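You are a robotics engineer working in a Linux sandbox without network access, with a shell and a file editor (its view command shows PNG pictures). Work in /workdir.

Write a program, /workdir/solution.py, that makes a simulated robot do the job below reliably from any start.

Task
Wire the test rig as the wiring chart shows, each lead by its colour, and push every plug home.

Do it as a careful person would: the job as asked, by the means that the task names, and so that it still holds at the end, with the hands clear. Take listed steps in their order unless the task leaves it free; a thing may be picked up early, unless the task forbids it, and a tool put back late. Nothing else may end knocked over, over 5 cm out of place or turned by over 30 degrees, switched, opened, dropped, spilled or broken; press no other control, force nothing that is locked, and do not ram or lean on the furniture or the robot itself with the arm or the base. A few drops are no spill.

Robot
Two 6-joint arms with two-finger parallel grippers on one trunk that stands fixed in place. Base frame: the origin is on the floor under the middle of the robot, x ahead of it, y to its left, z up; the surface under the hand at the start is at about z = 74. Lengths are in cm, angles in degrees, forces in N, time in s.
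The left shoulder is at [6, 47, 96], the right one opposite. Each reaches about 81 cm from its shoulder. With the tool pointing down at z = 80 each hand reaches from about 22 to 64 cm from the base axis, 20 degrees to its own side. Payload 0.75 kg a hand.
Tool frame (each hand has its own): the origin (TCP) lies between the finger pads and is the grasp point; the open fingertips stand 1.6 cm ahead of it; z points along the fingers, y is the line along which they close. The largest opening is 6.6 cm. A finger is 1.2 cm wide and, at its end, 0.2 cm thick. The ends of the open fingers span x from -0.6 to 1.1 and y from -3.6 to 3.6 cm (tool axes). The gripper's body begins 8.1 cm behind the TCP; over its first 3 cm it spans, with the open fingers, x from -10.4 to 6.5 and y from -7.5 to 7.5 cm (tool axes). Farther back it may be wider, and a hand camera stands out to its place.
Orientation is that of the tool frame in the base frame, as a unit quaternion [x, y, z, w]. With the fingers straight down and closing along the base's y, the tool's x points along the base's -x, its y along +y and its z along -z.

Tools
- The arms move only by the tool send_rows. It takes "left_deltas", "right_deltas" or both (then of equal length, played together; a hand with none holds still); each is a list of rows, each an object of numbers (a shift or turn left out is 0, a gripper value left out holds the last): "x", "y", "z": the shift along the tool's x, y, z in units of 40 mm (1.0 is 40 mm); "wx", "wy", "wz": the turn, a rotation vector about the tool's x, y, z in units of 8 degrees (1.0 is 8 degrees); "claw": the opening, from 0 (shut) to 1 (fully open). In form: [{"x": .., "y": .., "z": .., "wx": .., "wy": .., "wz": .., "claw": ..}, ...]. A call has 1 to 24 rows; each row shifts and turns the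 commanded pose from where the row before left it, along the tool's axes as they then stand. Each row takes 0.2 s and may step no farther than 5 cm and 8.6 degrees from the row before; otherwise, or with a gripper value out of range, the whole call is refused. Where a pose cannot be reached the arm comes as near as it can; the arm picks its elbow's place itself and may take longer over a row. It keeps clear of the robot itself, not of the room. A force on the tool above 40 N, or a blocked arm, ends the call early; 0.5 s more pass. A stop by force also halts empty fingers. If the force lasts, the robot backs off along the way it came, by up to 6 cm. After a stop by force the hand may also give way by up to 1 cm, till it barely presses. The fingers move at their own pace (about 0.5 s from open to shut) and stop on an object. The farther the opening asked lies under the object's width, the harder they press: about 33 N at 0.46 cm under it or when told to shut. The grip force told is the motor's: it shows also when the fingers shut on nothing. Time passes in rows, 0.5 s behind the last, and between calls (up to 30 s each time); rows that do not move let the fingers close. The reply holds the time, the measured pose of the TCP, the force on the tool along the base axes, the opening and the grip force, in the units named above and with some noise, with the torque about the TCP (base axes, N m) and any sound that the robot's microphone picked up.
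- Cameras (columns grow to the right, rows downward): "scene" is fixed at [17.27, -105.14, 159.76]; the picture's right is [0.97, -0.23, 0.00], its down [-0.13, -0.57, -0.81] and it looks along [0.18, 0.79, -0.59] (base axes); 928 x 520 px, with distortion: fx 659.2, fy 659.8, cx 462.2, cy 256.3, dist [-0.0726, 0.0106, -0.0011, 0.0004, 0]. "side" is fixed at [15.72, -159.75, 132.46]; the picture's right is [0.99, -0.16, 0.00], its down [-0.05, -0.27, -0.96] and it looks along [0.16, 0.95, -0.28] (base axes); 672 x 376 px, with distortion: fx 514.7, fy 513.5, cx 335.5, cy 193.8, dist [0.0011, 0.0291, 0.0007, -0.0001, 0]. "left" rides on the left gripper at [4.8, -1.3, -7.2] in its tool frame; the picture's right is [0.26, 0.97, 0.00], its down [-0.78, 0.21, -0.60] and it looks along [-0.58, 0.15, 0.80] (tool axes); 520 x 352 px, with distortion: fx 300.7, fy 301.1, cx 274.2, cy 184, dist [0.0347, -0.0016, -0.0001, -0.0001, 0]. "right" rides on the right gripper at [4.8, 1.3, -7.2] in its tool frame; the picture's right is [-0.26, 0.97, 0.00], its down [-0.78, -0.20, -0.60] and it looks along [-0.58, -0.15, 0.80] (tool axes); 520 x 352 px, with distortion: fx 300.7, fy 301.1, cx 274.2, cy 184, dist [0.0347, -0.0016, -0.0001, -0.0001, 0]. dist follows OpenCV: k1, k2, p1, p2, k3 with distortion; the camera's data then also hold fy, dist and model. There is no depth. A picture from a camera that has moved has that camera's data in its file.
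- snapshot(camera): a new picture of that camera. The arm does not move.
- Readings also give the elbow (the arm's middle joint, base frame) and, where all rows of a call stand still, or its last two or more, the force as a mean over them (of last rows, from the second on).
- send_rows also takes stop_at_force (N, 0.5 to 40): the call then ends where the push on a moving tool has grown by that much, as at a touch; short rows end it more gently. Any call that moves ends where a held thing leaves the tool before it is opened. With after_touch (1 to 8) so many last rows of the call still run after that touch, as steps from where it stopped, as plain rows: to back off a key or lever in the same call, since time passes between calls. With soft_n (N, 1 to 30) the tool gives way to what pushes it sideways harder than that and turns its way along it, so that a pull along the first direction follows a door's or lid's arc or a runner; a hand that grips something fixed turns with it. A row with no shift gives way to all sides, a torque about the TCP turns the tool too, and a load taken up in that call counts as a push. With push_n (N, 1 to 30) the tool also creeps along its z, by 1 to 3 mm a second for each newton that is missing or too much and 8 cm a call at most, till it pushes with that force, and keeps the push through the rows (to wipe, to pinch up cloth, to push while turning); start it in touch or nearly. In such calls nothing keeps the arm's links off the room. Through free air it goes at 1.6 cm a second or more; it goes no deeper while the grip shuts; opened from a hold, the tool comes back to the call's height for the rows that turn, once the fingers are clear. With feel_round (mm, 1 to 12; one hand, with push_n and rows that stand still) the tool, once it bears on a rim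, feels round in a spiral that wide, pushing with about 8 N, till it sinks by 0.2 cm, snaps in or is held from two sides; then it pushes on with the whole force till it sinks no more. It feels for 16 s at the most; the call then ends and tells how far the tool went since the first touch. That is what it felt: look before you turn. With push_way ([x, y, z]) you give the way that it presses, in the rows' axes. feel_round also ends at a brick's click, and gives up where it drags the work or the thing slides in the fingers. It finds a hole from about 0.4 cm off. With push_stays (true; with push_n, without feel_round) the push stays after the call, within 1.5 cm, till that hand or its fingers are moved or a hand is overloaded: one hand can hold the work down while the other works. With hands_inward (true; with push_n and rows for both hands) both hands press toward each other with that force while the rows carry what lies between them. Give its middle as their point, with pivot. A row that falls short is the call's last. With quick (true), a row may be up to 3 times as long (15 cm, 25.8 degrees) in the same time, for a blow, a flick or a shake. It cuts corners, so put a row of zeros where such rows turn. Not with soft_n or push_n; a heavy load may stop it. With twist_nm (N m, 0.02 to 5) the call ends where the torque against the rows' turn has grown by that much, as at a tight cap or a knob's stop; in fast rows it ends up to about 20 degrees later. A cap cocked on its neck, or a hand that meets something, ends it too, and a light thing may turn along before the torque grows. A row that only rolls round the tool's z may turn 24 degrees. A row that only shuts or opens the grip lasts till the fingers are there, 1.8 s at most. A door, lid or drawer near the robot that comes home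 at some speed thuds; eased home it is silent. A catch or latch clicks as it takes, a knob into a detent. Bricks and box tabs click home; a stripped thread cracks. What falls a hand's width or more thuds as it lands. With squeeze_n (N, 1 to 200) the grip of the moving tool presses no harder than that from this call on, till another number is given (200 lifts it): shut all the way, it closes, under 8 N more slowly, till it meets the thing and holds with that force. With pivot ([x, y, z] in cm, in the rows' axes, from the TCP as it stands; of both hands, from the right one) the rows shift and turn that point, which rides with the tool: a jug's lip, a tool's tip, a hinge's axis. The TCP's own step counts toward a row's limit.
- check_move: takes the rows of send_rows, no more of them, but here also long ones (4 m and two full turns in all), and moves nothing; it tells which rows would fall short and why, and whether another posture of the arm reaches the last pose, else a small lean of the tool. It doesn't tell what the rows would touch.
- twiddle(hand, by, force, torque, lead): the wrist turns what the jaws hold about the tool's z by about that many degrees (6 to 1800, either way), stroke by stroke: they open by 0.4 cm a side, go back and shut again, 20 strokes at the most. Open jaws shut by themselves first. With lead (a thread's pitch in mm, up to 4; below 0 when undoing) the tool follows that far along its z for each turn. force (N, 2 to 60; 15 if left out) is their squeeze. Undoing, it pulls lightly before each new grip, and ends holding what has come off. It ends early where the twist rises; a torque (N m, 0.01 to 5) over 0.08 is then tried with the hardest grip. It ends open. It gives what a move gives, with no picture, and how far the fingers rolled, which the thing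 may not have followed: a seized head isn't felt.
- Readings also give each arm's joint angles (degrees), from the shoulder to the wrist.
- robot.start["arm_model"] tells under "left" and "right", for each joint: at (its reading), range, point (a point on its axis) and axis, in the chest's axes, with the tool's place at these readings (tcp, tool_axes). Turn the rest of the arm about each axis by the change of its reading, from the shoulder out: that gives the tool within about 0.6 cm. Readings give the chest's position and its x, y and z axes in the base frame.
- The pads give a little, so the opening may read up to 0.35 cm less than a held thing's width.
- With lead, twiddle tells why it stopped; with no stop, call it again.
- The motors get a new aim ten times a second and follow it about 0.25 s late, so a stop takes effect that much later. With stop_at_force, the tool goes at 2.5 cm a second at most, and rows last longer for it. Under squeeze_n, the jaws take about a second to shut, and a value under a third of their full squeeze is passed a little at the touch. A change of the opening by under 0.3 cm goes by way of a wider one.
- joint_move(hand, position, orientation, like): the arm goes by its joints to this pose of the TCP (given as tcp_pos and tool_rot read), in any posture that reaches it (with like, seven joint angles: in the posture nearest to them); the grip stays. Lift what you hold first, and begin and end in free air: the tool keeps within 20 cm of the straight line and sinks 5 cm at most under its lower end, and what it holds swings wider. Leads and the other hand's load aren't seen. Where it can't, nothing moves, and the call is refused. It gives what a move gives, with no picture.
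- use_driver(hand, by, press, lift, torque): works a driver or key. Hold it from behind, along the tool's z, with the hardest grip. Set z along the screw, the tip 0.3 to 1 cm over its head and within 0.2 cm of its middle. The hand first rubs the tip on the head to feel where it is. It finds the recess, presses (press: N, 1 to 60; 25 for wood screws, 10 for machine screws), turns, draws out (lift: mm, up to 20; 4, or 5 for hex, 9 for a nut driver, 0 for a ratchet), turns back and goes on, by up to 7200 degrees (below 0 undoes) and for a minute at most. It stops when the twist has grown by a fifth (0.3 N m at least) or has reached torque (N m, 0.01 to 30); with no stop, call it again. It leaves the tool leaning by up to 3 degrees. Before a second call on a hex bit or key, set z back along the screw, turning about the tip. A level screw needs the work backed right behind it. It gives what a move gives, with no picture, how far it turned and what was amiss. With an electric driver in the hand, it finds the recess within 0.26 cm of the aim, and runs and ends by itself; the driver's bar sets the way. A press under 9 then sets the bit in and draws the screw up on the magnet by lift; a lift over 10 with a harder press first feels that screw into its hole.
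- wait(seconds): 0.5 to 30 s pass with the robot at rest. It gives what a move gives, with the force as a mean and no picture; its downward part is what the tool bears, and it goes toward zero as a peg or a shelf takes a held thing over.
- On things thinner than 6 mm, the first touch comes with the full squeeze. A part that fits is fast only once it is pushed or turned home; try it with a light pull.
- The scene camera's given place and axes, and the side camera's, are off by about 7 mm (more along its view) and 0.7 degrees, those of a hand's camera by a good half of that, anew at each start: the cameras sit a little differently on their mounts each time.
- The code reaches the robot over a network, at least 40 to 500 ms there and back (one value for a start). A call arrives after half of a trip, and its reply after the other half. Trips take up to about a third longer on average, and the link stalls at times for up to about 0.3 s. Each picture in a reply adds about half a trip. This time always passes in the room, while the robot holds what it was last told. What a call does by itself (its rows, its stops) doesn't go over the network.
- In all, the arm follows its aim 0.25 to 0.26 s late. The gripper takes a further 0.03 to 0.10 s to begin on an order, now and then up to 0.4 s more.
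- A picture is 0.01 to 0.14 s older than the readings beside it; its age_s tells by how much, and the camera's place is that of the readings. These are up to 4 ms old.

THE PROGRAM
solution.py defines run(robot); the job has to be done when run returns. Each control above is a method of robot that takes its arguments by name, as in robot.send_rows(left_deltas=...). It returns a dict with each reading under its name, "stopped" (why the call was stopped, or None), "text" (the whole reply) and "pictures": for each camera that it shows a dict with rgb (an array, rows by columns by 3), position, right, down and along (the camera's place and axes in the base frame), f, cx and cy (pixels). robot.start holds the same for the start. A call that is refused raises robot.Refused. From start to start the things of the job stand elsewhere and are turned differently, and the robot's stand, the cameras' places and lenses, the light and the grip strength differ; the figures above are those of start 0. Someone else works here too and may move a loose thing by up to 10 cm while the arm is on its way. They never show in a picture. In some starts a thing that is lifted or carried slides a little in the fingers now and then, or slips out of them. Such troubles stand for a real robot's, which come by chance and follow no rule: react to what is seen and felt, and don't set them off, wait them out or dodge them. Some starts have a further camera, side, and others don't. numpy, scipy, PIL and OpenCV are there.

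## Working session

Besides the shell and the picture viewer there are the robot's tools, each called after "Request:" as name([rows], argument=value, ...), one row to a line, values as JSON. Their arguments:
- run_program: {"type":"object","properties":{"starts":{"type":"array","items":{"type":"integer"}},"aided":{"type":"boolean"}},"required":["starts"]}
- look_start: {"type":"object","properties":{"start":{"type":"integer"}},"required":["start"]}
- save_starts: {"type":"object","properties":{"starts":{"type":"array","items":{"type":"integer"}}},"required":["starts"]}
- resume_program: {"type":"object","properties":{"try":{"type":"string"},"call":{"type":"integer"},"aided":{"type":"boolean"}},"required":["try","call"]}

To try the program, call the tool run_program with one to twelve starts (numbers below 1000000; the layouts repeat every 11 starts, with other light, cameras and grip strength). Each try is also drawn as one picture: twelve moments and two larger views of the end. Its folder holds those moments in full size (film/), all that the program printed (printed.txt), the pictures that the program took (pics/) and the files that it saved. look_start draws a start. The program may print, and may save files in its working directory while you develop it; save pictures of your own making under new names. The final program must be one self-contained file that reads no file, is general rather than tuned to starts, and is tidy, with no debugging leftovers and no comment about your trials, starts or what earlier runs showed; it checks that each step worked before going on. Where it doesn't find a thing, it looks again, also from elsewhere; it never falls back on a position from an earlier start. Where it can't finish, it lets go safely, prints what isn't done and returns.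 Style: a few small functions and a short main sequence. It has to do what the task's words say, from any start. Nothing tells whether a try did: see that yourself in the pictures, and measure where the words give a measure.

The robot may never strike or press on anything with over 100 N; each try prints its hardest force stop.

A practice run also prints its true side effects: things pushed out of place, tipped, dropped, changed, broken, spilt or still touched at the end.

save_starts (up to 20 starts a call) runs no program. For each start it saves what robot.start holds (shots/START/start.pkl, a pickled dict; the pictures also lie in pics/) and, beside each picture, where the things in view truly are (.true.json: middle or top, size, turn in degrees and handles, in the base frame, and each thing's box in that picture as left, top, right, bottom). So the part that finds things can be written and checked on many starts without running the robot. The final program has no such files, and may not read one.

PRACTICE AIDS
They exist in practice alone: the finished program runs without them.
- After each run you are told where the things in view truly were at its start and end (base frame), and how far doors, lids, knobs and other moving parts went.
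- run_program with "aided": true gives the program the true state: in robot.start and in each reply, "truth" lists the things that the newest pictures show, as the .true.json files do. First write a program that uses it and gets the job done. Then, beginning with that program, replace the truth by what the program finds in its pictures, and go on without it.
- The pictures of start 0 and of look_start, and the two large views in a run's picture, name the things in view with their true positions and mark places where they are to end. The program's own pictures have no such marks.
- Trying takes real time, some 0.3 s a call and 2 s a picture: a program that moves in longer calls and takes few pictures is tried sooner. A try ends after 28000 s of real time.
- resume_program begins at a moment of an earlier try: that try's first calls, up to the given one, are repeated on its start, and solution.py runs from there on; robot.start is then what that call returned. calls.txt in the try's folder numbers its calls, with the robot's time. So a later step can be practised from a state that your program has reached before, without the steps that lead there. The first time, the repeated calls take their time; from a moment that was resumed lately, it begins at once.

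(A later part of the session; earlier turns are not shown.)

```bash
cd /workdir && cat src/b2_plugs.py src/c_arm.py
```

```text
# ---------------------------------------------------------------- colours

def table_points(view):
    """Where each pixel's ray meets the table, roughly; rays that miss it give far points."""
    rows, columns = np.indices(view.clear.shape)
    lens = view.picture
    rays = np.dstack([(columns - lens["cx"]) / lens["f"], (rows - lens["cy"]) / lens["f"], np.ones(rows.shape)])
    rays = rays @ view.pose[:3, :3].T
    return view.pose[:3, 3] - rays * view.pose[2, 3] / np.minimum(rays[..., 2:], -1e-3)


def hue_maps(balanced):
    """How much each pixel of a white-balanced image looks like each hue (0 to 1), and how vivid it is."""
    hue = cv2.cvtColor(balanced.astype(np.float32), cv2.COLOR_RGB2HSV)[..., 0]
    vivid = np.ptp(balanced, axis=2) / (balanced.max(2) + 0.15)
    maps = {}
    for colour, centre in HUES.items():
        off = abs((hue - centre + 180) % 360 - 180)
        width = 13 if centre < 90 else 26
        maps[colour] = np.clip(vivid / 0.5, 0, 1) * np.clip((width - off) / 5 + 0.5, 0, 1)
    return maps, vivid


def stands_out(grey, width, ratio):
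    """Where something narrower than so many pixels is brighter than both its sides by this ratio (0 to 1)."""
    ground = cv2.morphologyEx(grey, cv2.MORPH_OPEN, np.ones((int(width) | 1,) * 2, np.uint8))
    return np.clip((grey / (ground + 1) - ratio) / 0.12, 0, 1)


def colour_maps(view):
    """For each lead's colour, how much each pixel looks like it (0 to 1)."""
    floor = table_points(view)
    rgb, grey = view.rgb, view.rgb.mean(2)
    plain = (floor[..., 0] < -0.5) & (floor[..., 0] > -32) & (view.clear > 0)
    plain &= (np.ptp(rgb, axis=2) < 0.3 * grey) & (grey > 60)
    table = np.median(rgb[plain], axis=0) if plain.sum() > 500 else np.full(3, 150.0)
    maps, vivid = hue_maps(rgb / table)
    small = cv2.resize(np.where(plain, grey, table.mean()).astype(np.uint8), None, fx=0.25, fy=0.25)
    around = cv2.resize(cv2.medianBlur(small, 25), grey.shape[::-1]).astype(np.float32)
    bright = np.clip((grey - around) / np.minimum(0.3 * around, 0.8 * (256 - around)), 0, 1)
    maps["white"] = bright * np.clip((0.25 - vivid) / 0.08, 0, 1)
    crisp = np.maximum(stands_out(grey, 300 / view.pose[2, 3], 1.06), stands_out(grey, 700 / view.pose[2, 3], 1.22))
    maps["surely white"] = np.minimum(maps["white"], crisp)
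    return {colour: values.astype(np.float32) for colour, values in maps.items()}


# ---------------------------------------------------------------- the chart

CHART_PITCH, CHART_RIM, CHART_GAP, CHART_BLOCK, CHART_SCALE = 2.23, 0.5, 0.2, 6.55, 4


def chart_pattern():
    """A picture of the chart's row of devices, and the column of each socket's plug symbol in it."""
    card, strips, columns = (215, 210, 200), [], []
    for *_, colour, kinds in DEVICES:
        strips.append(np.tile(card, (round(100 * CHART_GAP), 1)))
        left = sum(map(len, strips)) / 100 + CHART_RIM
        columns += [left + CHART_PITCH * (i + 0.5) for i in range(len(kinds))]
        strips.append(np.tile(colour, (round(100 * (CHART_PITCH * len(kinds) + 2 * CHART_RIM)), 1)))
    row = np.concatenate(strips + [np.tile(card, (100, 1))]).astype(np.float32)
    pattern = np.tile(row, (round(CHART_SCALE * CHART_BLOCK) + 4, 1, 1))
    pattern[:2] = pattern[-2:] = card
    size = round(CHART_SCALE * len(row) / 100), len(pattern)
    return cv2.resize(pattern, size, interpolation=cv2.INTER_AREA), np.array(columns)


def find_chart(view):
    """The frame of the chart's row of devices: at its upper left corner, with y to the left and z up."""
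    pattern, _ = chart_pattern()
    left, up = np.meshgrid(np.arange(38, -38, -1 / CHART_SCALE), np.arange(33, 13, -1 / CHART_SCALE))
    plane = np.dstack([0 * left, left, up])
    image = np.where(view.clear[..., None] > 0, view.rgb, view.rgb.mean((0, 1)))
    best = (0.45, None)
    for distance in np.arange(7, 20):
        for yaw in np.arange(-16, 17, 2):
            card = shift(distance) @ turn("z", yaw) @ turn("y", 30)
            scores = cv2.matchTemplate(sample(image, view.project(carry(card, plane))), pattern, cv2.TM_CCOEFF_NORMED)
            if scores.max() > best[0]:
                corner = plane[np.unravel_index(scores.argmax(), scores.shape)]
                best = scores.max(), card @ shift(*corner + np.array([0, 0.5, -1.5]) / CHART_SCALE)
    return best[1]


def symbol_colours(view):
    """The colour of each socket's plug symbol on the chart, or None where this view doesn't show it."""
    chart = find_chart(view)
    if chart is None:
        return [None] * len(SOCKETS)
    columns = chart_pattern()[1]
    symbols = view.project(carry(chart, [[(0, -column, dz - CHART_BLOCK) for dz in (-0.4, 0, 0.4)] for column in columns]))
    paper = view.project(carry(chart, [(0, -column - 1.1, -CHART_BLOCK - 1.6) for column in columns]))
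    if not view.sees(paper).any():
        return [None] * len(SOCKETS)
    balanced = sample(view.rgb, symbols) / np.median(sample(view.rgb, paper[view.sees(paper)]), axis=0)
    maps, vivid = hue_maps(balanced)
    maps["white"] = (vivid < 0.2) & (balanced.mean(2) > 0.7)
    scores = np.array([maps[colour].mean(1) for colour in COLOURS]).T
    return [COLOURS[row.argmax()] if row.max() > 0.5 and seen.all() else None
            for row, seen in zip(scores, view.sees(symbols))]


# ---------------------------------------------------------------- the plugs

Plug = namedtuple("Plug", "colour kind pose quality view")


def body_corners(kind, inset=0.0):
    make = MAKES[kind]
    half = np.array([BODY, make.width, make.height]) / 2 - inset
    return half * (np.indices((2, 2, 2)).reshape(3, 8).T * 2 - 1)


def seated(socket, gap=0.0, above=0.0):
    """The pose of a plug that is home in a socket, or so far before and above that."""
    return shift(-BODY / 2 - gap, socket.y, SOCKET_Z + above)


def beside_body(points, eye, kind, margin=0.08):
    """Whether an eye sees these points beside a plug's body, all given in the plug's frame."""
    sight = points[:, None] + np.linspace(-4, 4, 41)[:, None] * unit(eye - points)[:, None]
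    return ~(abs(sight) < body_corners(kind).max(0) + margin).all(2).any(1)


def plug_outline(frame, kind):
    """The silhouette of a plug's rounded body and its strain relief, for a pose in the camera's axes."""
    eye = np.linalg.inv(frame)[:3, 3]
    corners = body_corners(kind, ROUNDING)
    in_camera = carry(frame, corners)
    flat = (in_camera[:, :2] / in_camera[:, 2:]).astype(np.float32)
    hull = corners[cv2.convexHull(flat * 100, returnPoints=False)[:, 0]]
    rows = []
    for start, end in zip(hull, np.roll(hull, -1, 0)):
        out = unit(np.cross(end - start, start - eye))
        out *= np.sign(out @ start)
        count = int(np.linalg.norm(end - start) / 0.2) + 1
        rows += [(point + ROUNDING * out, end - start, out) for point in np.linspace(start, end, count)]
    rows = np.array(rows)
    tail = np.c_[-BODY / 2 - np.linspace(0.2, 2.0, 8), np.zeros((8, 2))]
    from_tail = np.linalg.norm(np.cross(tail - eye, unit(rows[:, :1] - eye)), axis=2).min(1)
    out = unit(np.cross((1, 0, 0), eye))
    relief = np.array([((-BODY / 2 - back, 0, 0) + way * out * (0.42 - 0.15 * back), (1, 0, 0), way * out)
                       for back in np.linspace(0.45, 0.9, 3) * RELIEF for way in (1, -1)])
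    rows = np.concatenate([rows[from_tail > 0.5], relief[beside_body(relief[:, 0], eye, kind)]])
    return Outline(*rows.transpose(1, 0, 2), -np.ones((len(rows), 1)), np.ones(len(rows)))


class Tint:
    """A view as it shows one lead's colour; what other leads cover counts as hidden."""

    def __init__(self, view, colour, kind):
        self.view, self.colour, self.kind = copy(view), colour, kind
        others = np.max([view.maps[other] for other in HUES if other != colour], axis=0)
        self.likeness = view.maps[colour]
        self.view.clear = view.clear * (others < 0.7)
        self.edges = 100 * (np.log(view.rgb.mean(2) + 20) * 2 if colour == "white" else self.likeness)

    def share(self, pixels):
        """How much of the colour these pixels show, along their last axis; hidden ones count as doubtful."""
        seen = self.view.sees(pixels)
        return ((sample(self.likeness, pixels) * seen).sum(-1) + 0.25) / (seen.sum(-1) + 0.5)

    def fit(self, guess, covariance, reach):
        """Refines a plug's pose in the camera's axes."""
        return fit_outline(self.view, self.edges, guess, lambda frame: plug_outline(frame, self.kind), covariance,
                           (reach, reach * 0.6, 3, 2))

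    def filled(self, frame):
        """How well the colour fills the body of a plug, given in the camera's axes."""
        return self.share(self.view.pixels(frame, plug_probes(self.kind)[0]))

    def solid(self, frame):
        """The same for close views, where white plugs are too large to stand out from their surroundings."""
        return 1.0 if self.colour == "white" else self.filled(frame)

    def trailing(self, frame):
        """How well the colour goes on behind a plug, given in the camera's axes."""
        tail = np.array([(-BODY / 2 - back, side, 0) for back in np.linspace(0.3, 1.9, 9) for side in (-0.1, 0.1)])
        return self.share(self.view.pixels(frame, tail[beside_body(tail, np.linalg.inv(frame)[:3, 3], self.kind)]))


def plug_probes(kind):
    """Points on a plug's body, on its tail, off its ends and along each of its sides."""
    make = MAKES[kind]
    side, top = make.width / 2, make.height / 2
    body = [(x, y, top - 0.1) for x in np.linspace(-1.15, 1.15, 6) for y in np.linspace(-1, 1, 3) * (side - 0.22)]
    tail = [(-BODY / 2 - back, 0, -0.05 * back) for back in (0.5, 0.8, 1.1, 1.5, 2.0, 2.5)]
    ends = [(x, y, top) for x in (1.8, 2.3) for y in (-0.4, 0.4)] + [(x, y, 0) for x in (-2.2, -2.7) for y in (-0.7, 0.7)]
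    sides = [[(x, y, 0) for x in np.linspace(-1.4, 1.4, 4)] for y in (-side - 0.7, side + 0.7)]
    return [np.array(points) for points in (body, tail, ends, *sides)]


def guess_plugs(tint, spot):
    """Lying poses near a spot that explain a colour well, each with how well it does."""
    offsets = np.linspace(-1.2, 1.2, 11)
    yaw, x, y = grid(np.arange(0, 360, 8), offsets + spot[0], offsets + spot[1]).T
    turns = Rotation.from_euler("z", yaw[:, None], degrees=True).as_matrix()
    places = np.c_[x, y, np.full(len(x), MAKES[tint.kind].height / 2)]
    pixels = [tint.view.project(probes @ turns.transpose(0, 2, 1) + places[:, None]) for probes in plug_probes(tint.kind)]
    body, tail, ends, *sides = map(tint.share, pixels)
    score = body + 0.5 * tail - 0.6 * ends - 0.5 * np.min(sides, 0) - 0.1 * np.max(sides, 0)
    score += 0.3 * (tint.view.sees(pixels[0]).mean(1) - 1)
    apart = np.linalg.norm(places - places[score.argmax()], axis=1) > 1.1
    return [(pose(turns[best], places[best]), score[best]) for best in (score.argmax(), (score * apart).argmax())]


def thick_spots(tint):
    """Places on the table where a colour is wider than a cable."""
    view, cell = tint.view, 0.125
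    eye = view.pose[:3, 3]
    radius = min(1.8 * eye[2], 40)
    x, y = np.meshgrid(np.arange(eye[0] - radius / 2, min(eye[0] + radius, 0), cell),
                       np.arange(eye[1] - radius, eye[1] + radius, cell))
    cells = np.dstack([x, y, np.full(x.shape, 0.65)])
    shown = sample(tint.likeness * view.clear, view.project(cells), cv2.BORDER_CONSTANT) > 0.5
    shown &= np.hypot(x - eye[0], y - eye[1]) < radius
    mask = cv2.morphologyEx(shown.astype(np.uint8), cv2.MORPH_CLOSE, np.ones((3, 3), np.uint8))
    depth = cv2.distanceTransform(np.pad(mask, 1), cv2.DIST_L2, 5)[1:-1, 1:-1] * cell
    depth, spots = cv2.GaussianBlur(depth, (0, 0), 1.0), []
    while depth.max() > 0.38 and len(spots) < 8:
        spots.append(cells[np.unravel_index(depth.argmax(), depth.shape)])
        depth[np.hypot(x - spots[-1][0], y - spots[-1][1]) < 1.4] = 0
    return spots


def likelihood(tint, fit):
    """How well a fitted plug matches the picture (0 to 1); a side that touches its twin shows no edge."""
    outline = plug_outline(fit.pose, tint.kind)
    shown = tint.view.sees(tint.view.pixels(fit.pose, outline.points))
    merged = sample(tint.likeness, tint.view.pixels(fit.pose, outline.points + 0.25 * outline.outward)) > 0.6
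    edges = min(fit.share / (1 - min(0.7 * (merged & shown).sum() / max(shown.sum(), 1), 0.25)), 1)
    return edges * min(shown.mean() / 0.8, 1)


def lying_plug(tint, guess):
    """The pose and quality of a plug that lies about here, turned round if its cable leaves by the other end."""
    view = tint.view
    reach = max(4, 100 / np.linalg.norm(guess[:3, 3] - view.pose[:3, 3]))
    fit = tint.fit(np.linalg.solve(view.pose, guess), spread((3, 2, 8), (0.4, 0.4, 0.06)), reach)
    ends = fit.pose, fit.pose @ turn("z", 180)
    trailing = [tint.trailing(end) for end in ends]
    if trailing[1] - trailing[0] > np.interp(guess[0, 3], (-7, -4), (0, 0.4)) * guess[0, 0]:
        fit = tint.fit(ends[1], spread((3, 2, 5), (0.3, 0.3, 0.06)), 4)
    return view.pose @ fit.pose, likelihood(tint, fit) * tint.filled(fit.pose) * min(0.5 + np.ptp(trailing), 1)


def shapes(kind):
    """The ways that a kind of plug can lie and look, each with its likelihood."""
    return [(shape, 1.0 if shape == kind else 0.85) for shape in MAKES if shape.startswith(kind)]


def find_plugs(view, colour, kind, least):
    """The plugs of one colour that lie on the table in this view, the clearest first."""
    if view.pose[0, 3] > -1:
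        return []
    tint, guesses, fitted, plugs = Tint(view, colour, kind), [], [], []
    scored = [each for spot in thick_spots(tint) for each in guess_plugs(tint, spot)]
    for guess, score in sorted(scored, key=lambda each: -each[1]):
        if score > 0.6 and guess[0, 3] < -0.6 and all(distance(guess, other) > 0.8 for other in guesses):
            guesses.append(guess)
    for shape, weight in shapes(kind):
        tint = Tint(view, colour, shape)
        for guess in guesses:
            found, quality = lying_plug(tint, shift(z=MAKES[shape].height / 2 - guess[2, 3]) @ guess)
            fitted.append(Plug(colour, kind, found, weight * quality, view))
    for plug in sorted(fitted, key=lambda each: -each.quality):
        if plug.quality > least and not any(overlap(plug, other) for other in plugs):
            plugs.append(plug)
    return plugs


def overlap(plug, other):
    x, y, _ = abs(np.linalg.solve(plug.pose, other.pose)[:3, 3])
    return x < BODY - 0.3 and y < 0.8 * MAKES[plug.kind].width


def plug_in_depth(view, plug):
    """The true pose of a plug that was taken to lie on the table, from a second view; None if that doesn't show it.

    A white plug's edges are faint against the table, so it takes more to overrule the first view.
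    """
    sight = plug.view.pose[:3, 3] - plug.pose[:3, 3]
    flat = shift(*plug.pose[:3, 3]) @ turn("z", heading(plug.pose))
    faint = plug.colour == "white"
    best, raised = (0.4, plug.pose if faint and plug.quality > 0.45 else None), 0.6 if faint else 0.8
< truncated lines 286-306 >
...> best[0]:
            best = quality, fit.pose
    note("held", best[0])
    return best[1]


def socket_gap(view, socket, colour):
    """How far a plug stands out of its socket: infinite if it is gone, None if this view doesn't tell."""
    tint, home = Tint(view, colour, socket.kind), np.linalg.solve(view.pose, seated(socket))
    hole = view.project([(0, socket.y + y, SOCKET_Z + z) for y in (-0.1, 0.1) for z in (-0.1, 0.1)])
    sight = unit(np.linalg.inv(home)[:3, 3])
    if not tint.view.sees(hole).all() or home[2, 3] > 27 or sight[0] > -0.25 or sight[2] < 0.25:
        return None
    plate = view.project([(0, socket.y + y, SOCKET_Z + 0.9) for y in (-1.15, 1.15)])
    if tint.share(hole) < 0.3 and sample(view.rgb, hole).mean() < 0.6 * sample(view.rgb, plate).mean():
        return np.inf
    if home[2, 3] > 22 or not view.sees(view.pixels(home, body_corners(socket.kind))).all():
        return None
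    fits = [tint.fit(home @ shift(-gap), spread((1.5, 4, 4), (0.3, 0.1, 0.03)), 6) for gap in (0, 0.6)]
    fit = fits[0] if fits[0].agreeing > 0.9 * fits[1].agreeing else fits[1]
    front = carry(view.pose @ fit.pose, (BODY / 2, 0, 0))
    note("seat", socket.name, fit.agreeing, fit.share, tint.filled(fit.pose), front - (0, socket.y, SOCKET_Z), heading(view.pose @ fit.pose), home[2, 3])
    return -front[0] - 0.08 * (colour == "white") if fit.share > 0.5 and fit.agreeing >= 15 else None


# ---------------------------------------------------------------- the arms

JOINTS = [0, 1, 3, 4, 5, 6]
# How far a joint's command leads it when it moves, and how far each N cm of load bends it.
FRICTION_PLAY = np.radians([0.17, 0.8, 0.5, 0.1, 0.15, 0.1])
SOFTNESS = np.radians(0.01) / np.array([1.4, 5.0, 4.0, 1.5, 3.0, 1.0])
# What a hand has to learn: its joints' offsets, its camera's mount and where the rig stands.
CALIBRATION_SPREAD = np.r_[np.radians([1.2, 0.8, 0.6, 4.0, 1.8, 2.5]), np.radians([0.35] * 3), [0.35] * 3,
                           np.radians([0.15, 0.15, 2.0]), 4.0, 4.0, 0.25]
VIEW_SLACK = spread(0.08, 0.03)
FULL_OPENING, TRAVEL_HEIGHT = 6.6, 9.0


class Mishap(Exception):
    """A step didn't work out."""


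class Arm:
    """One arm, moved in the rig's frame and corrected by what its camera sees."""

    def __init__(self, robot, side):
        self.robot, self.side = robot, side
        self.sign = 1 if side == "left" else -1
        model = robot.start["arm_model"][side]
        chest = pose(np.array(robot.start["chest axes"]).T, robot.start["chest position"])
        self.pivots = carry(chest, model["point"])[JOINTS]
        self.axes = unit(np.array(model["axis"])[JOINTS]) @ chest[:3, :3].T
        self.rest = np.radians(model["at"])[JOINTS]
        self.limits = np.radians(model["range"])[JOINTS]
        self.rest_pose = chest @ pose(Rotation.from_matrix(np.array(model["tool_axes"]).T).as_matrix(), model["tcp"])
        self.read(robot.start)
        self.lead, self.strain, self.told, self.sounds = np.zeros(6), np.zeros(6), None, Counter()
        camera = View(robot.start["pictures"][side], self.joints, self.opening).reported
        self.mount = np.linalg.solve(self.reported, camera)
        self.forget()

    def forget(self):
        self.calibration = np.zeros(18)
        self.covariance = np.diag(CALIBRATION_SPREAD ** 2)
        self.rig_guess = shift(54, 4, TABLE_Z)

    def read(self, reply):
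        side = self.side
        self.reply = reply
        self.reported = pose(Rotation.from_quat(reply[side + "_tool_rot"]).as_matrix(), reply[side + "_tcp_pos"])
        self.joints = np.radians(reply[side + "_joint angles"])[JOINTS]
        self.opening = reply[side + "_gripper_width"]
        self.force = np.array(reply[side + "_force"])

    # Kinematics

    def chain(self, joints):
        """The tool's pose in the base frame, and how each joint turns and shifts it along its own axes."""
        frame, pivots, axes = np.eye(4), [], []
        for pivot, axis, angle in zip(self.pivots, self.axes, joints - self.rest):
            pivots.append(carry(frame, pivot))
            axes.append(frame[:3, :3] @ axis)
            rotation = cv2.Rodrigues(axis * angle)[0]
            frame = frame @ pose(rotation, pivot - rotation @ pivot)
        tool, axes = frame @ self.rest_pose, np.array(axes)
        return tool, np.c_[axes @ tool[:3, :3], np.cross(axes, tool[:3, 3] - pivots) @ tool[:3, :3]].T

    def correction(self, joints, calibration):
        """Takes a pose as reported at these joint readings to the true one in the rig's frame."""
        rig = self.rig_guess @ nudge(calibration[12:])
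        return np.linalg.solve(rig, self.chain(joints + calibration[:6])[0]) @ np.linalg.inv(self.chain(joints)[0])

    @property
    def tool(self):
        return self.correction(self.joints, self.calibration) @ self.reported

    @property
    def flipped(self):
        return self.joints[4] < 0 or abs(self.joints[3]) > np.radians(125)

    @property
    def shoulder(self):
        return carry(np.linalg.inv(self.rig_guess @ nudge(self.calibration[12:])), self.pivots[1])

    def tool_in_camera(self, calibration=None):
        calibration = self.calibration if calibration is None else calibration
        return np.linalg.inv(self.mount @ nudge(calibration[6:12]))

    def camera(self, view, calibration):
        return self.correction(view.joints, calibration) @ view.reported @ nudge(calibration[6:12])

    def solve(self, target):
        """The joint readings for a true tool pose, elbow up; one that is too far off is drawn nearer."""
        goal = self.rig_guess @ nudge(self.calibration[12:]) @ target
        wrist = carry(goal, np.linalg.solve(self.rest_pose, np.r_[self.pivots[4], 1])[:3])
        shoulder, elbow, rest_wrist = self.pivots[[1, 2, 4]]
        upper, fore = np.linalg.norm(elbow - shoulder), np.linalg.norm(rest_wrist - elbow)

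        def posture(point):
            dx, dy, dz = point - shoulder
            length = np.sqrt(dx * dx + dy * dy + dz * dz)
            lift = np.arccos(np.clip((upper ** 2 + length ** 2 - fore ** 2) / (2 * upper * length), -1, 1))
            bend = np.arccos(np.clip((upper ** 2 + fore ** 2 - length ** 2) / (2 * upper * fore), -1, 1))
            return np.array([-self.sign * np.arctan2(dy, dx), -np.arcsin(dz / length) - lift, bend * -1])

        excess = unit(wrist - shoulder) * max(np.linalg.norm(wrist - shoulder) - (upper + fore - 0.8), 0)
        goal, wrist = shift(*-excess) @ goal, wrist - excess
        joints = np.r_[self.rest[:3] + posture(wrist) - posture(rest_wrist), 0, 0, 0]
        straight = self.chain(joints)[0][:3, :3]
        roll, pitch = self.chain(joints)[1][:3, 3], self.chain(joints)[1][:3, 4]
        frame = np.c_[pitch, np.cross(roll, pitch), roll]
        angles = Rotation.from_matrix(frame.T @ straight.T @ goal[:3, :3] @ frame).as_euler("ZXZ")
        joints[3:] = angles * (1, 1, np.sign(self.chain(joints)[1][:3, 5] @ roll))
        for _ in range(3):
            tool, slope = self.chain(joints)
            joints += np.linalg.solve(slope.T @ slope + 1e-4 * np.eye(6), slope.T @ step_between(tool, goal))
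        return joints - self.calibration[:6]

    def margin(self, target, twist=80):
        """How far a pose stays from the joints' ends, a stretched elbow and a wrist that may flip, in degrees."""
        joints = self.solve(target)
        room = np.minimum(joints - self.limits[:, 0], self.limits[:, 1] - joints).min()
        elbow, forearm, wrist = np.degrees(joints[2:5])
        return min(np.degrees(room), elbow - 25, twist - abs(forearm), wrist - max(10, 0.6 * abs(forearm) - 33))

    # Motion

    def send(self, rows):
        for first in range(0, len(rows), 24):
            try:
                self.read(self.robot.send_rows(**{self.side + "_deltas": rows[first:first + 24]}))
            except self.robot.Refused as refusal:
                raise Mishap(refusal) from refusal
            self.sounds.update(sound for sound in ("snap", "pop") if sound in self.reply["text"].partition("heard")[2])
            if self.reply["stopped"]:
                self.lead, self.strain = np.zeros(6), np.zeros(6)
                raise Mishap(self.reply["stopped"])

    def move(self, *targets, pace=3.0, claw=None, push=0.0):
        """Goes straight through true tool poses, taking up each joint's friction as it reverses.

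        On the last leg the joints are wound up so as to push squarely towards the rig, by so many N.
        A tool that is pushing goes on from where it was told to be.
        """
        start, joints = self.told if self.strain.any() else (self.tool, self.solve(self.tool))
        aims, strain = [joints + self.lead + self.strain], self.strain
        for target in targets:
            line = straight_line(start, target, pace)
            for count, point in enumerate(line, 1):
                change = self.solve(point) - joints
                change[(change * self.lead <= 0) & (abs(change) < np.radians(0.12))] = 0
                lead = np.where(change != 0, np.sign(change) * FRICTION_PLAY, self.lead)
                if len(aims) == 1 and abs(lead - self.lead).max() > np.radians(0.3):
                    aims.append(joints + lead + strain)
                joints, self.lead = joints + change, lead
                if target is targets[-1]:
                    load = self.chain(joints + self.calibration[:6])[1][3:].T @ (push * target[0, :3])
                    self.strain = strain * (1 - count / len(line)) + SOFTNESS * load * count / len(line)
                aims.append(joints + lead + self.strain)
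            start = target
        self.told = start, joints
        commands = [self.chain(aim)[0] for aim in aims]
        rows = [row for pair in zip(commands, commands[1:]) for row in rows_for(step_between(*pair))]
        if claw is not None:
            rows[0]["claw"] = claw / FULL_OPENING
        self.send(rows)

    def travel(self, target, height=TRAVEL_HEIGHT, **options):
        """Goes to a pose by way of free air, above the plugs and back from the rig."""
        ends = self.tool, target
        raised = [shift(min(-6.5 - end[0, 3], 0), 0, max(height - end[2, 3], 0)) @ end for end in ends]
        self.move(*(raised if distance(*ends) > 4 else []), target, pace=4, **options)

    def grip(self, opening):
        self.send([{"claw": float(np.clip(opening / FULL_OPENING, 0, 1))}])

    def unwind(self, target):
        """Swings a wrist that has flipped over back to its usual posture, at a pose in free air."""
        joints = self.solve(target)
        goal = self.chain(joints)[0]
        try:
            self.read(self.robot.joint_move(hand=self.side, position=goal[:3, 3].tolist(),
                                            orientation=Rotation.from_matrix(goal[:3, :3]).as_quat().tolist(),
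                                            like=np.insert(np.degrees(joints), 2, 0).tolist()))
        except self.robot.Refused as refusal:
            raise Mishap(refusal) from refusal

    # Looking

    def picture(self):
        view = View(self.robot.snapshot(camera=self.side)["pictures"][self.side], self.joints, self.opening)
        view.pose = self.camera(view, self.calibration)
        return view

    def learn(self, predict, measured, information):
        """Updates the calibration from a measured pose that predict() derives from it."""
        start = estimate = self.calibration
        for _ in range(3):
            slope = derivative(lambda trial: step_between(measured, predict(trial)), estimate)
            error = step_between(measured, predict(estimate)) + slope @ (start - estimate)
            doubt = slope @ self.covariance @ slope.T + np.linalg.inv(information + 1e-4 * np.eye(6))
            gain = self.covariance @ slope.T @ np.linalg.inv(doubt)
            estimate = start - gain @ error
        self.calibration, self.covariance = estimate, self.covariance - gain @ slope @ self.covariance

    def learn_mount(self, views):
        """Finds how the camera sits from the outline of the open fingers."""
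        view = View(views[0].picture, views[0].joints, views[0].opening)
        backdrop = np.percentile([other.rgb.mean(2) for other in views], 75, axis=0)
        image = (100 * np.log(backdrop + 60)).astype(np.float32)
        outline = finger_outline(view.opening)
        fit = fit_outline(view, image, self.tool_in_camera(), lambda _: outline, spread(0.35, 0.5),
                          (30, 24, 16, 10, 6, 3, 3))
        if fit.share > 0.6:
            self.learn(self.tool_in_camera, fit.pose, fit.information)
        return fit.share > 0.6

    def register(self, view):
        """Matches the rig's sockets in a view, learns from it and places the view; tells whether it did."""
        def predict(calibration):
            return np.linalg.inv(self.camera(view, calibration))

        guess = predict(self.calibration)
        view.pose = np.linalg.inv(guess)
        slope = derivative(lambda trial: step_between(guess, predict(trial)), self.calibration)
        lever = derivative(lambda step: step_between(guess, nudge(step) @ guess), np.zeros(6))
        slack = lever @ VIEW_SLACK @ lever.T
        covariance = slope @ self.covariance @ slope.T + slack
        seen = RIG.points[view.sees(view.project(RIG.points))]
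        if len(seen) < 30:
            return False
        wander = derivative(lambda step: view.pixels(guess @ nudge(step), seen), np.zeros(6))
        doubt = np.sqrt(np.median(np.einsum("nij,jk,nik->n", wander, covariance, wander)))
        for widening, least_points, least_share in ((1, 30, 0.5), (8, 60, 0.75)):
            allowed = widening ** 2 * covariance
            starts = [guess] if widening * doubt < 3 else rig_guesses(view, guess, allowed, int(min(3 * widening * doubt, 200)))
            fits = [fit_outline(view, view.rgb, start, lambda _: RIG, allowed, (7, 4, 3, 2)) for start in starts]
            fit = max(fits, key=lambda each: each.agreeing)
            note("reg", widening, round(doubt, 1), fit.agreeing, round(fit.share, 2), np.round(view.pose[:3, 3] - np.linalg.inv(fit.pose)[:3, 3], 2), quiet=fit.share > 0.6 and widening == 1)
            if fit.agreeing >= least_points and fit.share >= least_share:
                self.learn(predict, fit.pose, np.linalg.inv(np.linalg.inv(fit.information + 1e-4 * np.eye(6)) + slack))
                view.pose = self.camera(view, self.calibration)
                return True
            if doubt > 3:
                break
        return False

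    def past_fingers(self, view):
        return view.without(self.tool_in_camera(), finger_solids(view.opening))


def rows_for(step):
    """Rows of send_rows for one step of the commanded pose."""
    count = int(max(np.linalg.norm(step[3:]) / 4.6, np.degrees(np.linalg.norm(step[:3])) / 8.2)) + 1
    part = step / count
    values = np.r_[np.degrees(part[:3]) / 8, part[3:] / 4]
    return [dict(zip(("wx", "wy", "wz", "x", "y", "z"), map(float, values))) for _ in range(count)]
```

```bash
cd /workdir && cat src/d_job.py
```

```text
# ---------------------------------------------------------------- what is known

CELL = 0.125
CELLS = grid(np.arange(-34, 0, CELL), np.arange(-60, 60, CELL), [0.35]).reshape(round(34 / CELL), -1, 3)


class Job:
    """The wiring, the sockets that are done, and where the loose plugs and the cables were last seen."""

    def __init__(self, robot):
        self.arms = [Arm(robot, "left"), Arm(robot, "right")]
        self.wiring, self.done, self.gaps, self.plugs, self.fresh = {}, set(), {}, [], []
        self.table = np.full((len(COLOURS), *CELLS.shape[:2]), 0.2, np.float32)
        self.setbacks, self.parked, self.last_seen, self.least_quality = Counter(), set(), {}, 0.42
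        self.stale, self.errand, self.focus = set(), None, None

    def heard(self, sound):
        return sum(arm.sounds[sound] for arm in self.arms)

    def sockets(self, colour):
        return [socket for socket, wanted in self.wiring.items() if wanted == colour]

    def open_sockets(self, colour=None):
        return [socket for socket, wanted in self.wiring.items() if socket not in self.done and colour in (None, wanted)]

    def anchors(self, colour):
        return [seated(socket) for socket in self.sockets(colour) if socket in self.done]

    def loose(self, colour):
        return sorted((plug for plug in self.plugs if plug.colour == colour), key=lambda plug: -plug.pose[1, 3])

    def under_way(self):
        """Whether a lead is half laid aside or half wired, with no trouble so far."""
        return self.errand or any(self.anchors(plug.colour) and self.setbacks[plug.colour] < 0.5 for plug in self.plugs)

    def unseen(self):
        """The open sockets of leads that have a plug unaccounted for."""
        return [socket for socket in self.open_sockets()
                if len(self.loose(self.wiring[socket])) < len(self.open_sockets(self.wiring[socket]))]

    def forget(self, plug):
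        self.last_seen[plug.colour] = plug.pose
        self.plugs = [other for other in self.plugs if other is not plug]

    def disturb(self):
        """Notes that a hand is about to touch the leads, so that what was measured no longer counts."""
        self.gaps, self.fresh = {}, []

    def shifted(self, colour, y):
        """Notes that a lead is about to be taken to this y, so that the table on its way has to be seen anew."""
        way = [y, *(each[1, 3] for each in self.anchors(colour) + [plug.pose for plug in self.loose(colour)])]
        self.stale.update(post for post in posts(self) if min(way) - 11 < post.y < max(way) + 11)
        self.table[COLOURS.index(colour)] = 0

    def park(self, arm):
        if arm not in self.parked:
            berth = tool_pose((-24, 38 * arm.sign, 22))
            arm.travel(berth)
            if arm.flipped:
                arm.unwind(berth)
            self.parked.add(arm)

    def go(self, arm, target, opening=FULL_OPENING):
        """Takes an empty hand somewhere, with the other out of its way."""
        for other in self.arms:
            if other is not arm or arm.flipped:
                self.park(other)
        self.parked.discard(arm)
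        arm.travel(target, claw=opening)

    def glance(self, arm):
        """Takes a picture and refines the arm's calibration; gives it whole, and without fingers and seated plugs."""
        picture = arm.picture()
        picture.maps = colour_maps(arm.past_fingers(picture))
        seats = [carry(seated(socket), plug_hull(socket.kind)) for socket in self.done]
        view = arm.past_fingers(picture).without(np.linalg.inv(picture.pose), seats)
        arm.register(view)
        picture.pose = view.pose
        return picture, view

    def look(self, arm):
        """Notes how the seated plugs sit and where the loose ones lie."""
        picture, view = self.glance(arm)
        shown = shows_well(view, CELLS)
        self.table[:, shown] = colours_in(view, CELLS[shown])
        for socket in list(self.done):
            gap = socket_gap(arm.past_fingers(picture), socket, self.wiring[socket])
            if gap == np.inf:
                print(f"The plug has come out of {socket.name}")
                note("GONE", socket.name)
                self.done.discard(socket)
                self.last_seen[self.wiring[socket]] = seated(socket, 3)
            elif gap is not None:
                self.gaps[socket] = gap
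        for colour, kind in {self.wiring[socket]: socket.kind for socket in self.open_sockets()}.items():
            self.remember(view, colour, find_plugs(view, colour, kind, self.least_quality))
        return view

    def remember(self, view, colour, found):
        kept = [old for old in self.loose(colour) if all(distance(old.pose, new.pose) > 2.2 for new in found)
                and not shows_well(view, carry(old.pose, plug_hull(old.kind))).all()]
        self.last_seen.update((colour, old.pose) for old in self.loose(colour)
                              if all(distance(old.pose, other.pose) > 2.2 for other in found + kept))
        ranked = sorted(found + kept, key=lambda plug: -plug.quality - 0.25 * (plug.view is view))
        self.plugs = [plug for plug in self.plugs if plug.colour != colour] + ranked[:len(self.open_sockets(colour))]

    def colours_at(self, points):
        """How much each point of the table looked like each lead's colour when it was last seen."""
        return np.array([on_map(layer, points) for layer in self.table])


def on_map(layer, points):
    return sample(layer, (points[..., :2] - CELLS[0, 0, :2])[..., ::-1] / CELL)


def plug_hull(kind):
    return np.r_[body_corners(kind), grid([-BODY / 2 - RELIEF], (-0.3, 0.3), (-0.3, 0.3))]


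def shows_well(view, points):
    sight = view.pose[:3, 3] - points
    return view.sees(view.project(points)) & (np.hypot(sight[..., 0], sight[..., 1]) < 1.1 * sight[..., 2])


def colours_in(view, points):
    pixels = view.project(points)
    return np.array([sample(view.maps[colour], pixels) for colour in (*HUES, "surely white")])


def trace_cable(job, plug):
    """Follows a plug's cable; gives its length from the plug's middle, its frame and any lead that covers it there."""
    own, bends, ahead = COLOURS.index(plug.colour), np.linspace(-24, 24, 9), np.array([0.5, 1.0, 1.5, 2.0])
    point, yaw, trail = carry(plug.pose, (-1.8, 0, 0))[:2], heading(plug.pose), []
    for length in np.arange(2.3, 22.5, 0.5):
        ways = np.radians(yaw + bends)
        probes = point - ahead[:, None] * np.c_[np.cos(ways), np.sin(ways)][:, None]
        shown = job.colours_at(probes)
        score = np.maximum(shown[own], 0.5 * shown.max(0)).mean(1) - 0.003 * abs(bends)
        best = score.argmax()
        beside = point + np.outer((-0.8, 0.8), (-np.sin(ways[best]), np.cos(ways[best])))
        if score[best] < 0.3 or (length > 3 and job.colours_at(beside)[own].min() > 0.6):
            break
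        point, yaw, here = probes[best, 0], yaw + bends[best], shown[:, best, 0]
        cover = COLOURS[here.argmax()] if here.max() > 0.5 > here[own] else None
        trail.append((length, shift(*point) @ turn("z", yaw - bends[best] / 2), cover))
    return trail


# ---------------------------------------------------------------- getting to know the place

def calibrate(job, arm):
    """Lets a hand learn its errors from its own fingers and from the rig's sockets."""
    for lean in (0, 8, -8):
        arm.forget()
        pictures = []
        for x, y, z, yaw, tilt in ((-16, 15, 12, -10, 20), (-13, 21, 9, -10, 28), (-16, 28, 12, 10, 12), (-13, 34, 9, 10, 16)):
            job.go(arm, tool_pose((x, y * arm.sign, z), yaw, tilt + lean))
            pictures.append(arm.picture())
        mounted = arm.learn_mount(pictures)
        if sum(arm.register(arm.past_fingers(picture)) for picture in pictures) >= 3 and mounted:
            return
    raise Mishap(f"the {arm.side} hand's camera doesn't make out the rig")


def read_chart(job):
    """Reads the colour for each socket from the chart, from more places until it makes sense."""
    votes = {socket: Counter() for socket in SOCKETS}
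    for arm in reversed(job.arms):
        for yaw in (-15, 0, -30):
            job.go(arm, tool_pose((-16, 6 * arm.sign, 24), yaw * arm.sign, 66))
            for socket, colour in zip(SOCKETS, symbol_colours(arm.past_fingers(arm.picture()))):
                votes[socket].update([colour] if colour else [])
            wiring = {socket: max(tally, key=tally.get) for socket, tally in votes.items() if tally}
            pairs = Counter((colour, socket.kind) for socket, colour in wiring.items())
            note("chart", list(wiring.values()))
            if len(wiring) == len(SOCKETS) and set(pairs.values()) == {2} and len(pairs) == len(set(wiring.values())):
                return wiring
    raise Mishap("the wiring chart can't be read")


Post = namedtuple("Post", "arm x y tilt")


def posts(job):
    """The places from which the hands look over the table."""
    rows = ((-26, (2, 17, 32, 46), -12), (-14, (44, 25, 7), 0))
    return [Post(arm, x, y * arm.sign, tilt) for arm in job.arms[::-1] for x, ys, tilt in rows for y in ys]


def survey(job, places, turned=0):
    for post in sorted(places, key=lambda post: post.arm in job.parked):
        job.stale.discard(post)
        job.go(post.arm, tool_pose((post.x, post.y, 18), turned - 10 * post.arm.sign, post.tilt))
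        job.look(post.arm)
    note("survey", " ".join("%s(%.0f,%.0f,%d)" % (p.colour[:2], *p.pose[:2, 3], heading(p.pose)) + "?" * int(p.quality < 0.6) for p in job.plugs), "missing", len(job.unseen()))


def search(job):
    """Has a quick look for plugs that have gone missing, where they are likeliest."""
    likely = [job.last_seen.get(job.wiring[socket], seated(socket, 5)) for socket in job.unseen()]
    for post in sorted(posts(job), key=lambda post: min(distance(shift(post.x + 5, post.y), place) for place in likely)
                       + 12 * (post.arm in job.parked))[:2]:
        if job.unseen():
            survey(job, [post])


def catch_up(job):
    """Looks again wherever loose leads may have been disturbed."""
    ys = [plug.pose[1, 3] for plug in job.plugs]
    survey(job, [post for post in posts(job) if post in job.stale and any(abs(post.y - y) < 12 for y in ys)])


# ---------------------------------------------------------------- grips

# A grip's place along the lead, the tool's lean, and whether the hand faces the plug's nose.
Grip = namedtuple("Grip", "along tilt facing")
TILTS = (21, 17, 26, 12, 31, 35, 39, 42)
HOVER, SPARE, BENCH_END = 4.0, 1.1, 60.0
UNDER_PLUG = np.concatenate([grid(along, (-half, 0, half), np.arange(0.3, 3.9, 0.5))
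                             for along, half in ((np.arange(-BODY, 0, 0.5), 0.8), ((-3.3, -3.8), 0.35))])
HAND = np.array([(x, y * np.interp(x, (-10.4, -2.5, 2.5, 6.5), (2.5, 7.5, 7.5, 3.5)), -8.1)
                 for x, y in grid(np.linspace(-10.4, 6.5, 14), np.linspace(-1, 1, 9))])


def on_cable(grip):
    return grip.along < -BODY / 2


def thickness(kind, along):
    return CABLE_WIDTH + 0.2 if along < -BODY / 2 else MAKES[kind].width


def footing(plug):
    """The frame of a plug's underside; one that lies nearly flat is taken to lie on the table."""
    x, y, z = plug.pose[:3, 3] - (0, 0, MAKES[plug.kind].height / 2)
    if z < 0.3 and abs(dip(plug.pose)) < 7:
        return shift(x, y) @ turn("z", heading(plug.pose))
    middle = shift(*plug.pose[:3, 3]) @ turn("z", heading(plug.pose)) @ turn("y", dip(plug.pose))
    return shift(z=max(0.2 - z, 0)) @ middle @ shift(z=-MAKES[plug.kind].height / 2)


def grasp_pose(foot, grip, above=0.0):
    """The tool's pose with the fingertips on both sides of a lead, just over its underside."""
    sine, cosine = np.sin(np.radians(grip.tilt)), np.cos(np.radians(grip.tilt))
    height = TIP_Z * cosine + TIP_BACK * sine + (0.0 if on_cable(grip) else 0.22)
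    stance = shift(z=above) @ foot @ shift(grip.along) @ turn("z", 180 * grip.facing)
    return stance @ tool_pose((0.3 * cosine - 1.45 * sine, 0, height), 0, grip.tilt)


def usual_hold(kind, grip):
    """A plug's pose in the tool's frame after an exact grasp."""
    return np.linalg.solve(grasp_pose(np.eye(4), grip), shift(z=MAKES[kind].height / 2))


def within_fingers(tool, opening, points):
    """Whether any of these points lies in a finger or between the two."""
    x, y, z = carry(np.linalg.inv(tool), points).T
    front, back = finger_corners(opening, 1, TIP_Z - z)
    return ((z < TIP_Z) & (x > front[0] - 0.2) & (x < back[0] + 0.2) & (abs(y) < back[1] + 0.2)).any()


def overhung(sockets, points):
    """How likely these points are to lie under the plugs of these sockets, or under the start of their cables."""
    x, y = points[:, :2].T
    under = [abs(y - socket.y) < np.interp(x, (-8, -4), (2.0, 0.9)) for socket in sockets]
    return np.mean(np.any(under, axis=0) * np.interp(x, (-10, -5), (0, 1)))


def fits(job, arm, tool, opening, twist=80):
    """Whether the arm reaches a pose, with its hand clear of the table, the devices and the plugs in them."""
    x, y, z = carry(tool, np.concatenate([HAND, *finger_solids(opening)])).T
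    for _, middle, width, height, _, _ in DEVICES:
        if ((x > -0.15) & (abs(y - middle) < width / 2 + 1) & (z < height + 1.4)).any():
            return False
    for socket in job.done:
        if abs(socket.y - tool[1, 3]) < 8 and within_fingers(tool, opening, UNDER_PLUG + (0, socket.y, 0)):
            return False
    on_bench = z.min() > -0.2 and y.max() < BENCH_END and x.min() > arm.shoulder[0] + 13
    return on_bench and abs(heading(tool @ turn("y", 180))) < 150 and arm.margin(tool, twist) > 3


def can_grasp(job, arm, foot, kind, grip):
    return all(fits(job, arm, grasp_pose(foot, grip, above), thickness(kind, grip.along) + SPARE) for above in (0, HOVER))


def can_insert(job, arm, socket, hold):
    return arm.sign * socket.y > -13 and fits(job, arm, seated(socket, -0.2) @ np.linalg.inv(hold), MAKES[socket.kind].width)


def nearer_first(job, y):
    return sorted(job.arms, key=lambda arm: -arm.sign * y)


def direct_grip(job, foot, socket, along):
    """An arm and a grip that can take a plug from this place right into the socket, or None."""
    for droop, tilt, arm in product((8, 0), TILTS, nearer_first(job, foot[1, 3] + socket.y)):
        grip = Grip(along, tilt, False)
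        if (all(can_insert(job, arm, socket, usual_hold(socket.kind, grip) @ turn("y", -pitch)) for pitch in {droop, 0})
                and can_grasp(job, arm, foot, socket.kind, grip)):
            return arm, grip
    return None


def any_grip(job, foot, kind, along, places=None):
    """An arm and a grip that can pick a lead up, and lay it down in one of these places if any are given; or None."""
    tilts = (2, 10, 18, 26) if along < -BODY / 2 else (16, 8, 26, 34)
    for facing, tilt, arm in product((False, True), tilts, nearer_first(job, foot[1, 3])):
        grip = Grip(along, tilt, facing)
        if all(any(can_grasp(job, arm, each, kind, grip) for each in choice) for choice in ([foot], places) if choice):
            return arm, grip
    return None


def strays(job, plug, points, views):
    """For each colour, which of these points show it, other than on the plug itself and as far as the views agree."""
    least = np.array([0.4 if colour == "white" else 0.6 for colour in COLOURS])[:, None]
    shown = np.where(views[0].sees(views[0].project(points)), colours_in(views[0], points), job.colours_at(points)) > least
    for view in views[1:]:
        shown[:len(HUES)] &= (colours_in(view, points)[:len(HUES)] > 0.3) | ~view.sees(view.project(points))
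    into_plug = np.linalg.inv(plug.pose)
    eye, points = carry(into_plug, views[0].pose[:3, 3]), carry(into_plug, points)
    shown[COLOURS.index(plug.colour)] &= beside_body(points, eye, plug.kind, 0.2)
    shown[-1] &= beside_body(points - (1.5, 0, 0), eye - (1.5, 0, 0), plug.kind, 0) | (points[:, 0] < 0.6)
    return shown


def crowding(job, plug, foot, along, views):
    """For each lead, how much of it is in the way where the fingers come down, and between them."""
    make, loose = MAKES[plug.kind], along < -BODY / 2
    side = (CABLE_WIDTH if loose else make.width) / 2
    landing = grid(along + np.linspace(-0.66, 0.66, 5), np.outer((1, -1), side + np.array([0.25, 0.5, 0.8])), (0.2, 1.1, 2.0))
    if loose:
        between = grid(along + np.arange(-pull_back(along) - 1, 1.3, 0.4), (-0.3, 0.3), (0.3, 1.3))
    else:
        between = grid(along + np.linspace(-0.7, 0.7, 5), side * np.array([-0.7, 0, 0.7]), make.height + np.array([0.2, 1.0]))
    shown = strays(job, plug, carry(foot, np.r_[landing, between]), views)
    own = shown[COLOURS.index(plug.colour)]
    own &= np.r_[(abs(landing[:, 1]) > 0.65) & (landing[:, 2] < 0.5 + (not loose)), np.zeros(len(between), bool)]
    weights = np.r_[np.where(abs(landing[:, 1]) > side + 0.7, 0.3, 1), np.ones(len(between))]
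    top = carry(foot, grid(along + np.linspace(-0.6, 0.6, 5), side * np.array([-0.5, 0, 0.5]), [make.height]))
    hidden = 0 if loose or plug.colour == "white" else (colours_in(views[0], top)[COLOURS.index(plug.colour)] < 0.25).sum()
    itself = weights @ own + 0.7 * hidden + 6 * crossed(job, plug, foot, along, views[0])
    return shown @ weights + itself * (np.array(COLOURS) == plug.colour)


def crossed(job, plug, foot, along, view):
    """Whether the lead's own other half runs across it near this place."""
    side = thickness(plug.kind, along) / 2 + 0.5
    flanks = grid((-side, side), along + np.arange(-2.6, 2.7, 0.2), [0.3])[:, [1, 0, 2]]
    return strays(job, plug, carry(foot, flanks), [view])[COLOURS.index(plug.colour)].reshape(2, -1).any(1).all()


def blocked(job, plug, foot, along):
    """Whether a finger would come down on another loose plug."""
    side = (CABLE_WIDTH if along < -BODY / 2 else MAKES[plug.kind].width) / 2 + SPARE / 2 + 0.15
    tips = carry(foot, grid(along + np.array([-0.5, 0, 0.5]), (-side, side), [0.6]))
    return any((abs(carry(np.linalg.inv(other.pose), tips)) < body_corners(other.kind).max(0) + (0.1, 0.1, 1)).all(1).any()
               for other in job.plugs if other is not plug)


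def nose_covered(job, plug):
    points = carry(plug.pose, grid(np.arange(0.4, BODY / 2 + MAKES[plug.kind].nose, 0.25), (-0.95, -0.3, 0.3, 0.95), (0.6, 1.4)))
    return strays(job, plug, points, [plug.view]).any(0).sum() > 2 or overhung(job.done, points) > 0.1


def pull_back(along):
    """How far a cable that is gripped there is drawn back before it is lifted."""
    return min(1 - along, 6.0)


def lift_height(along):
    return 2.5 - 0.6 * along
```

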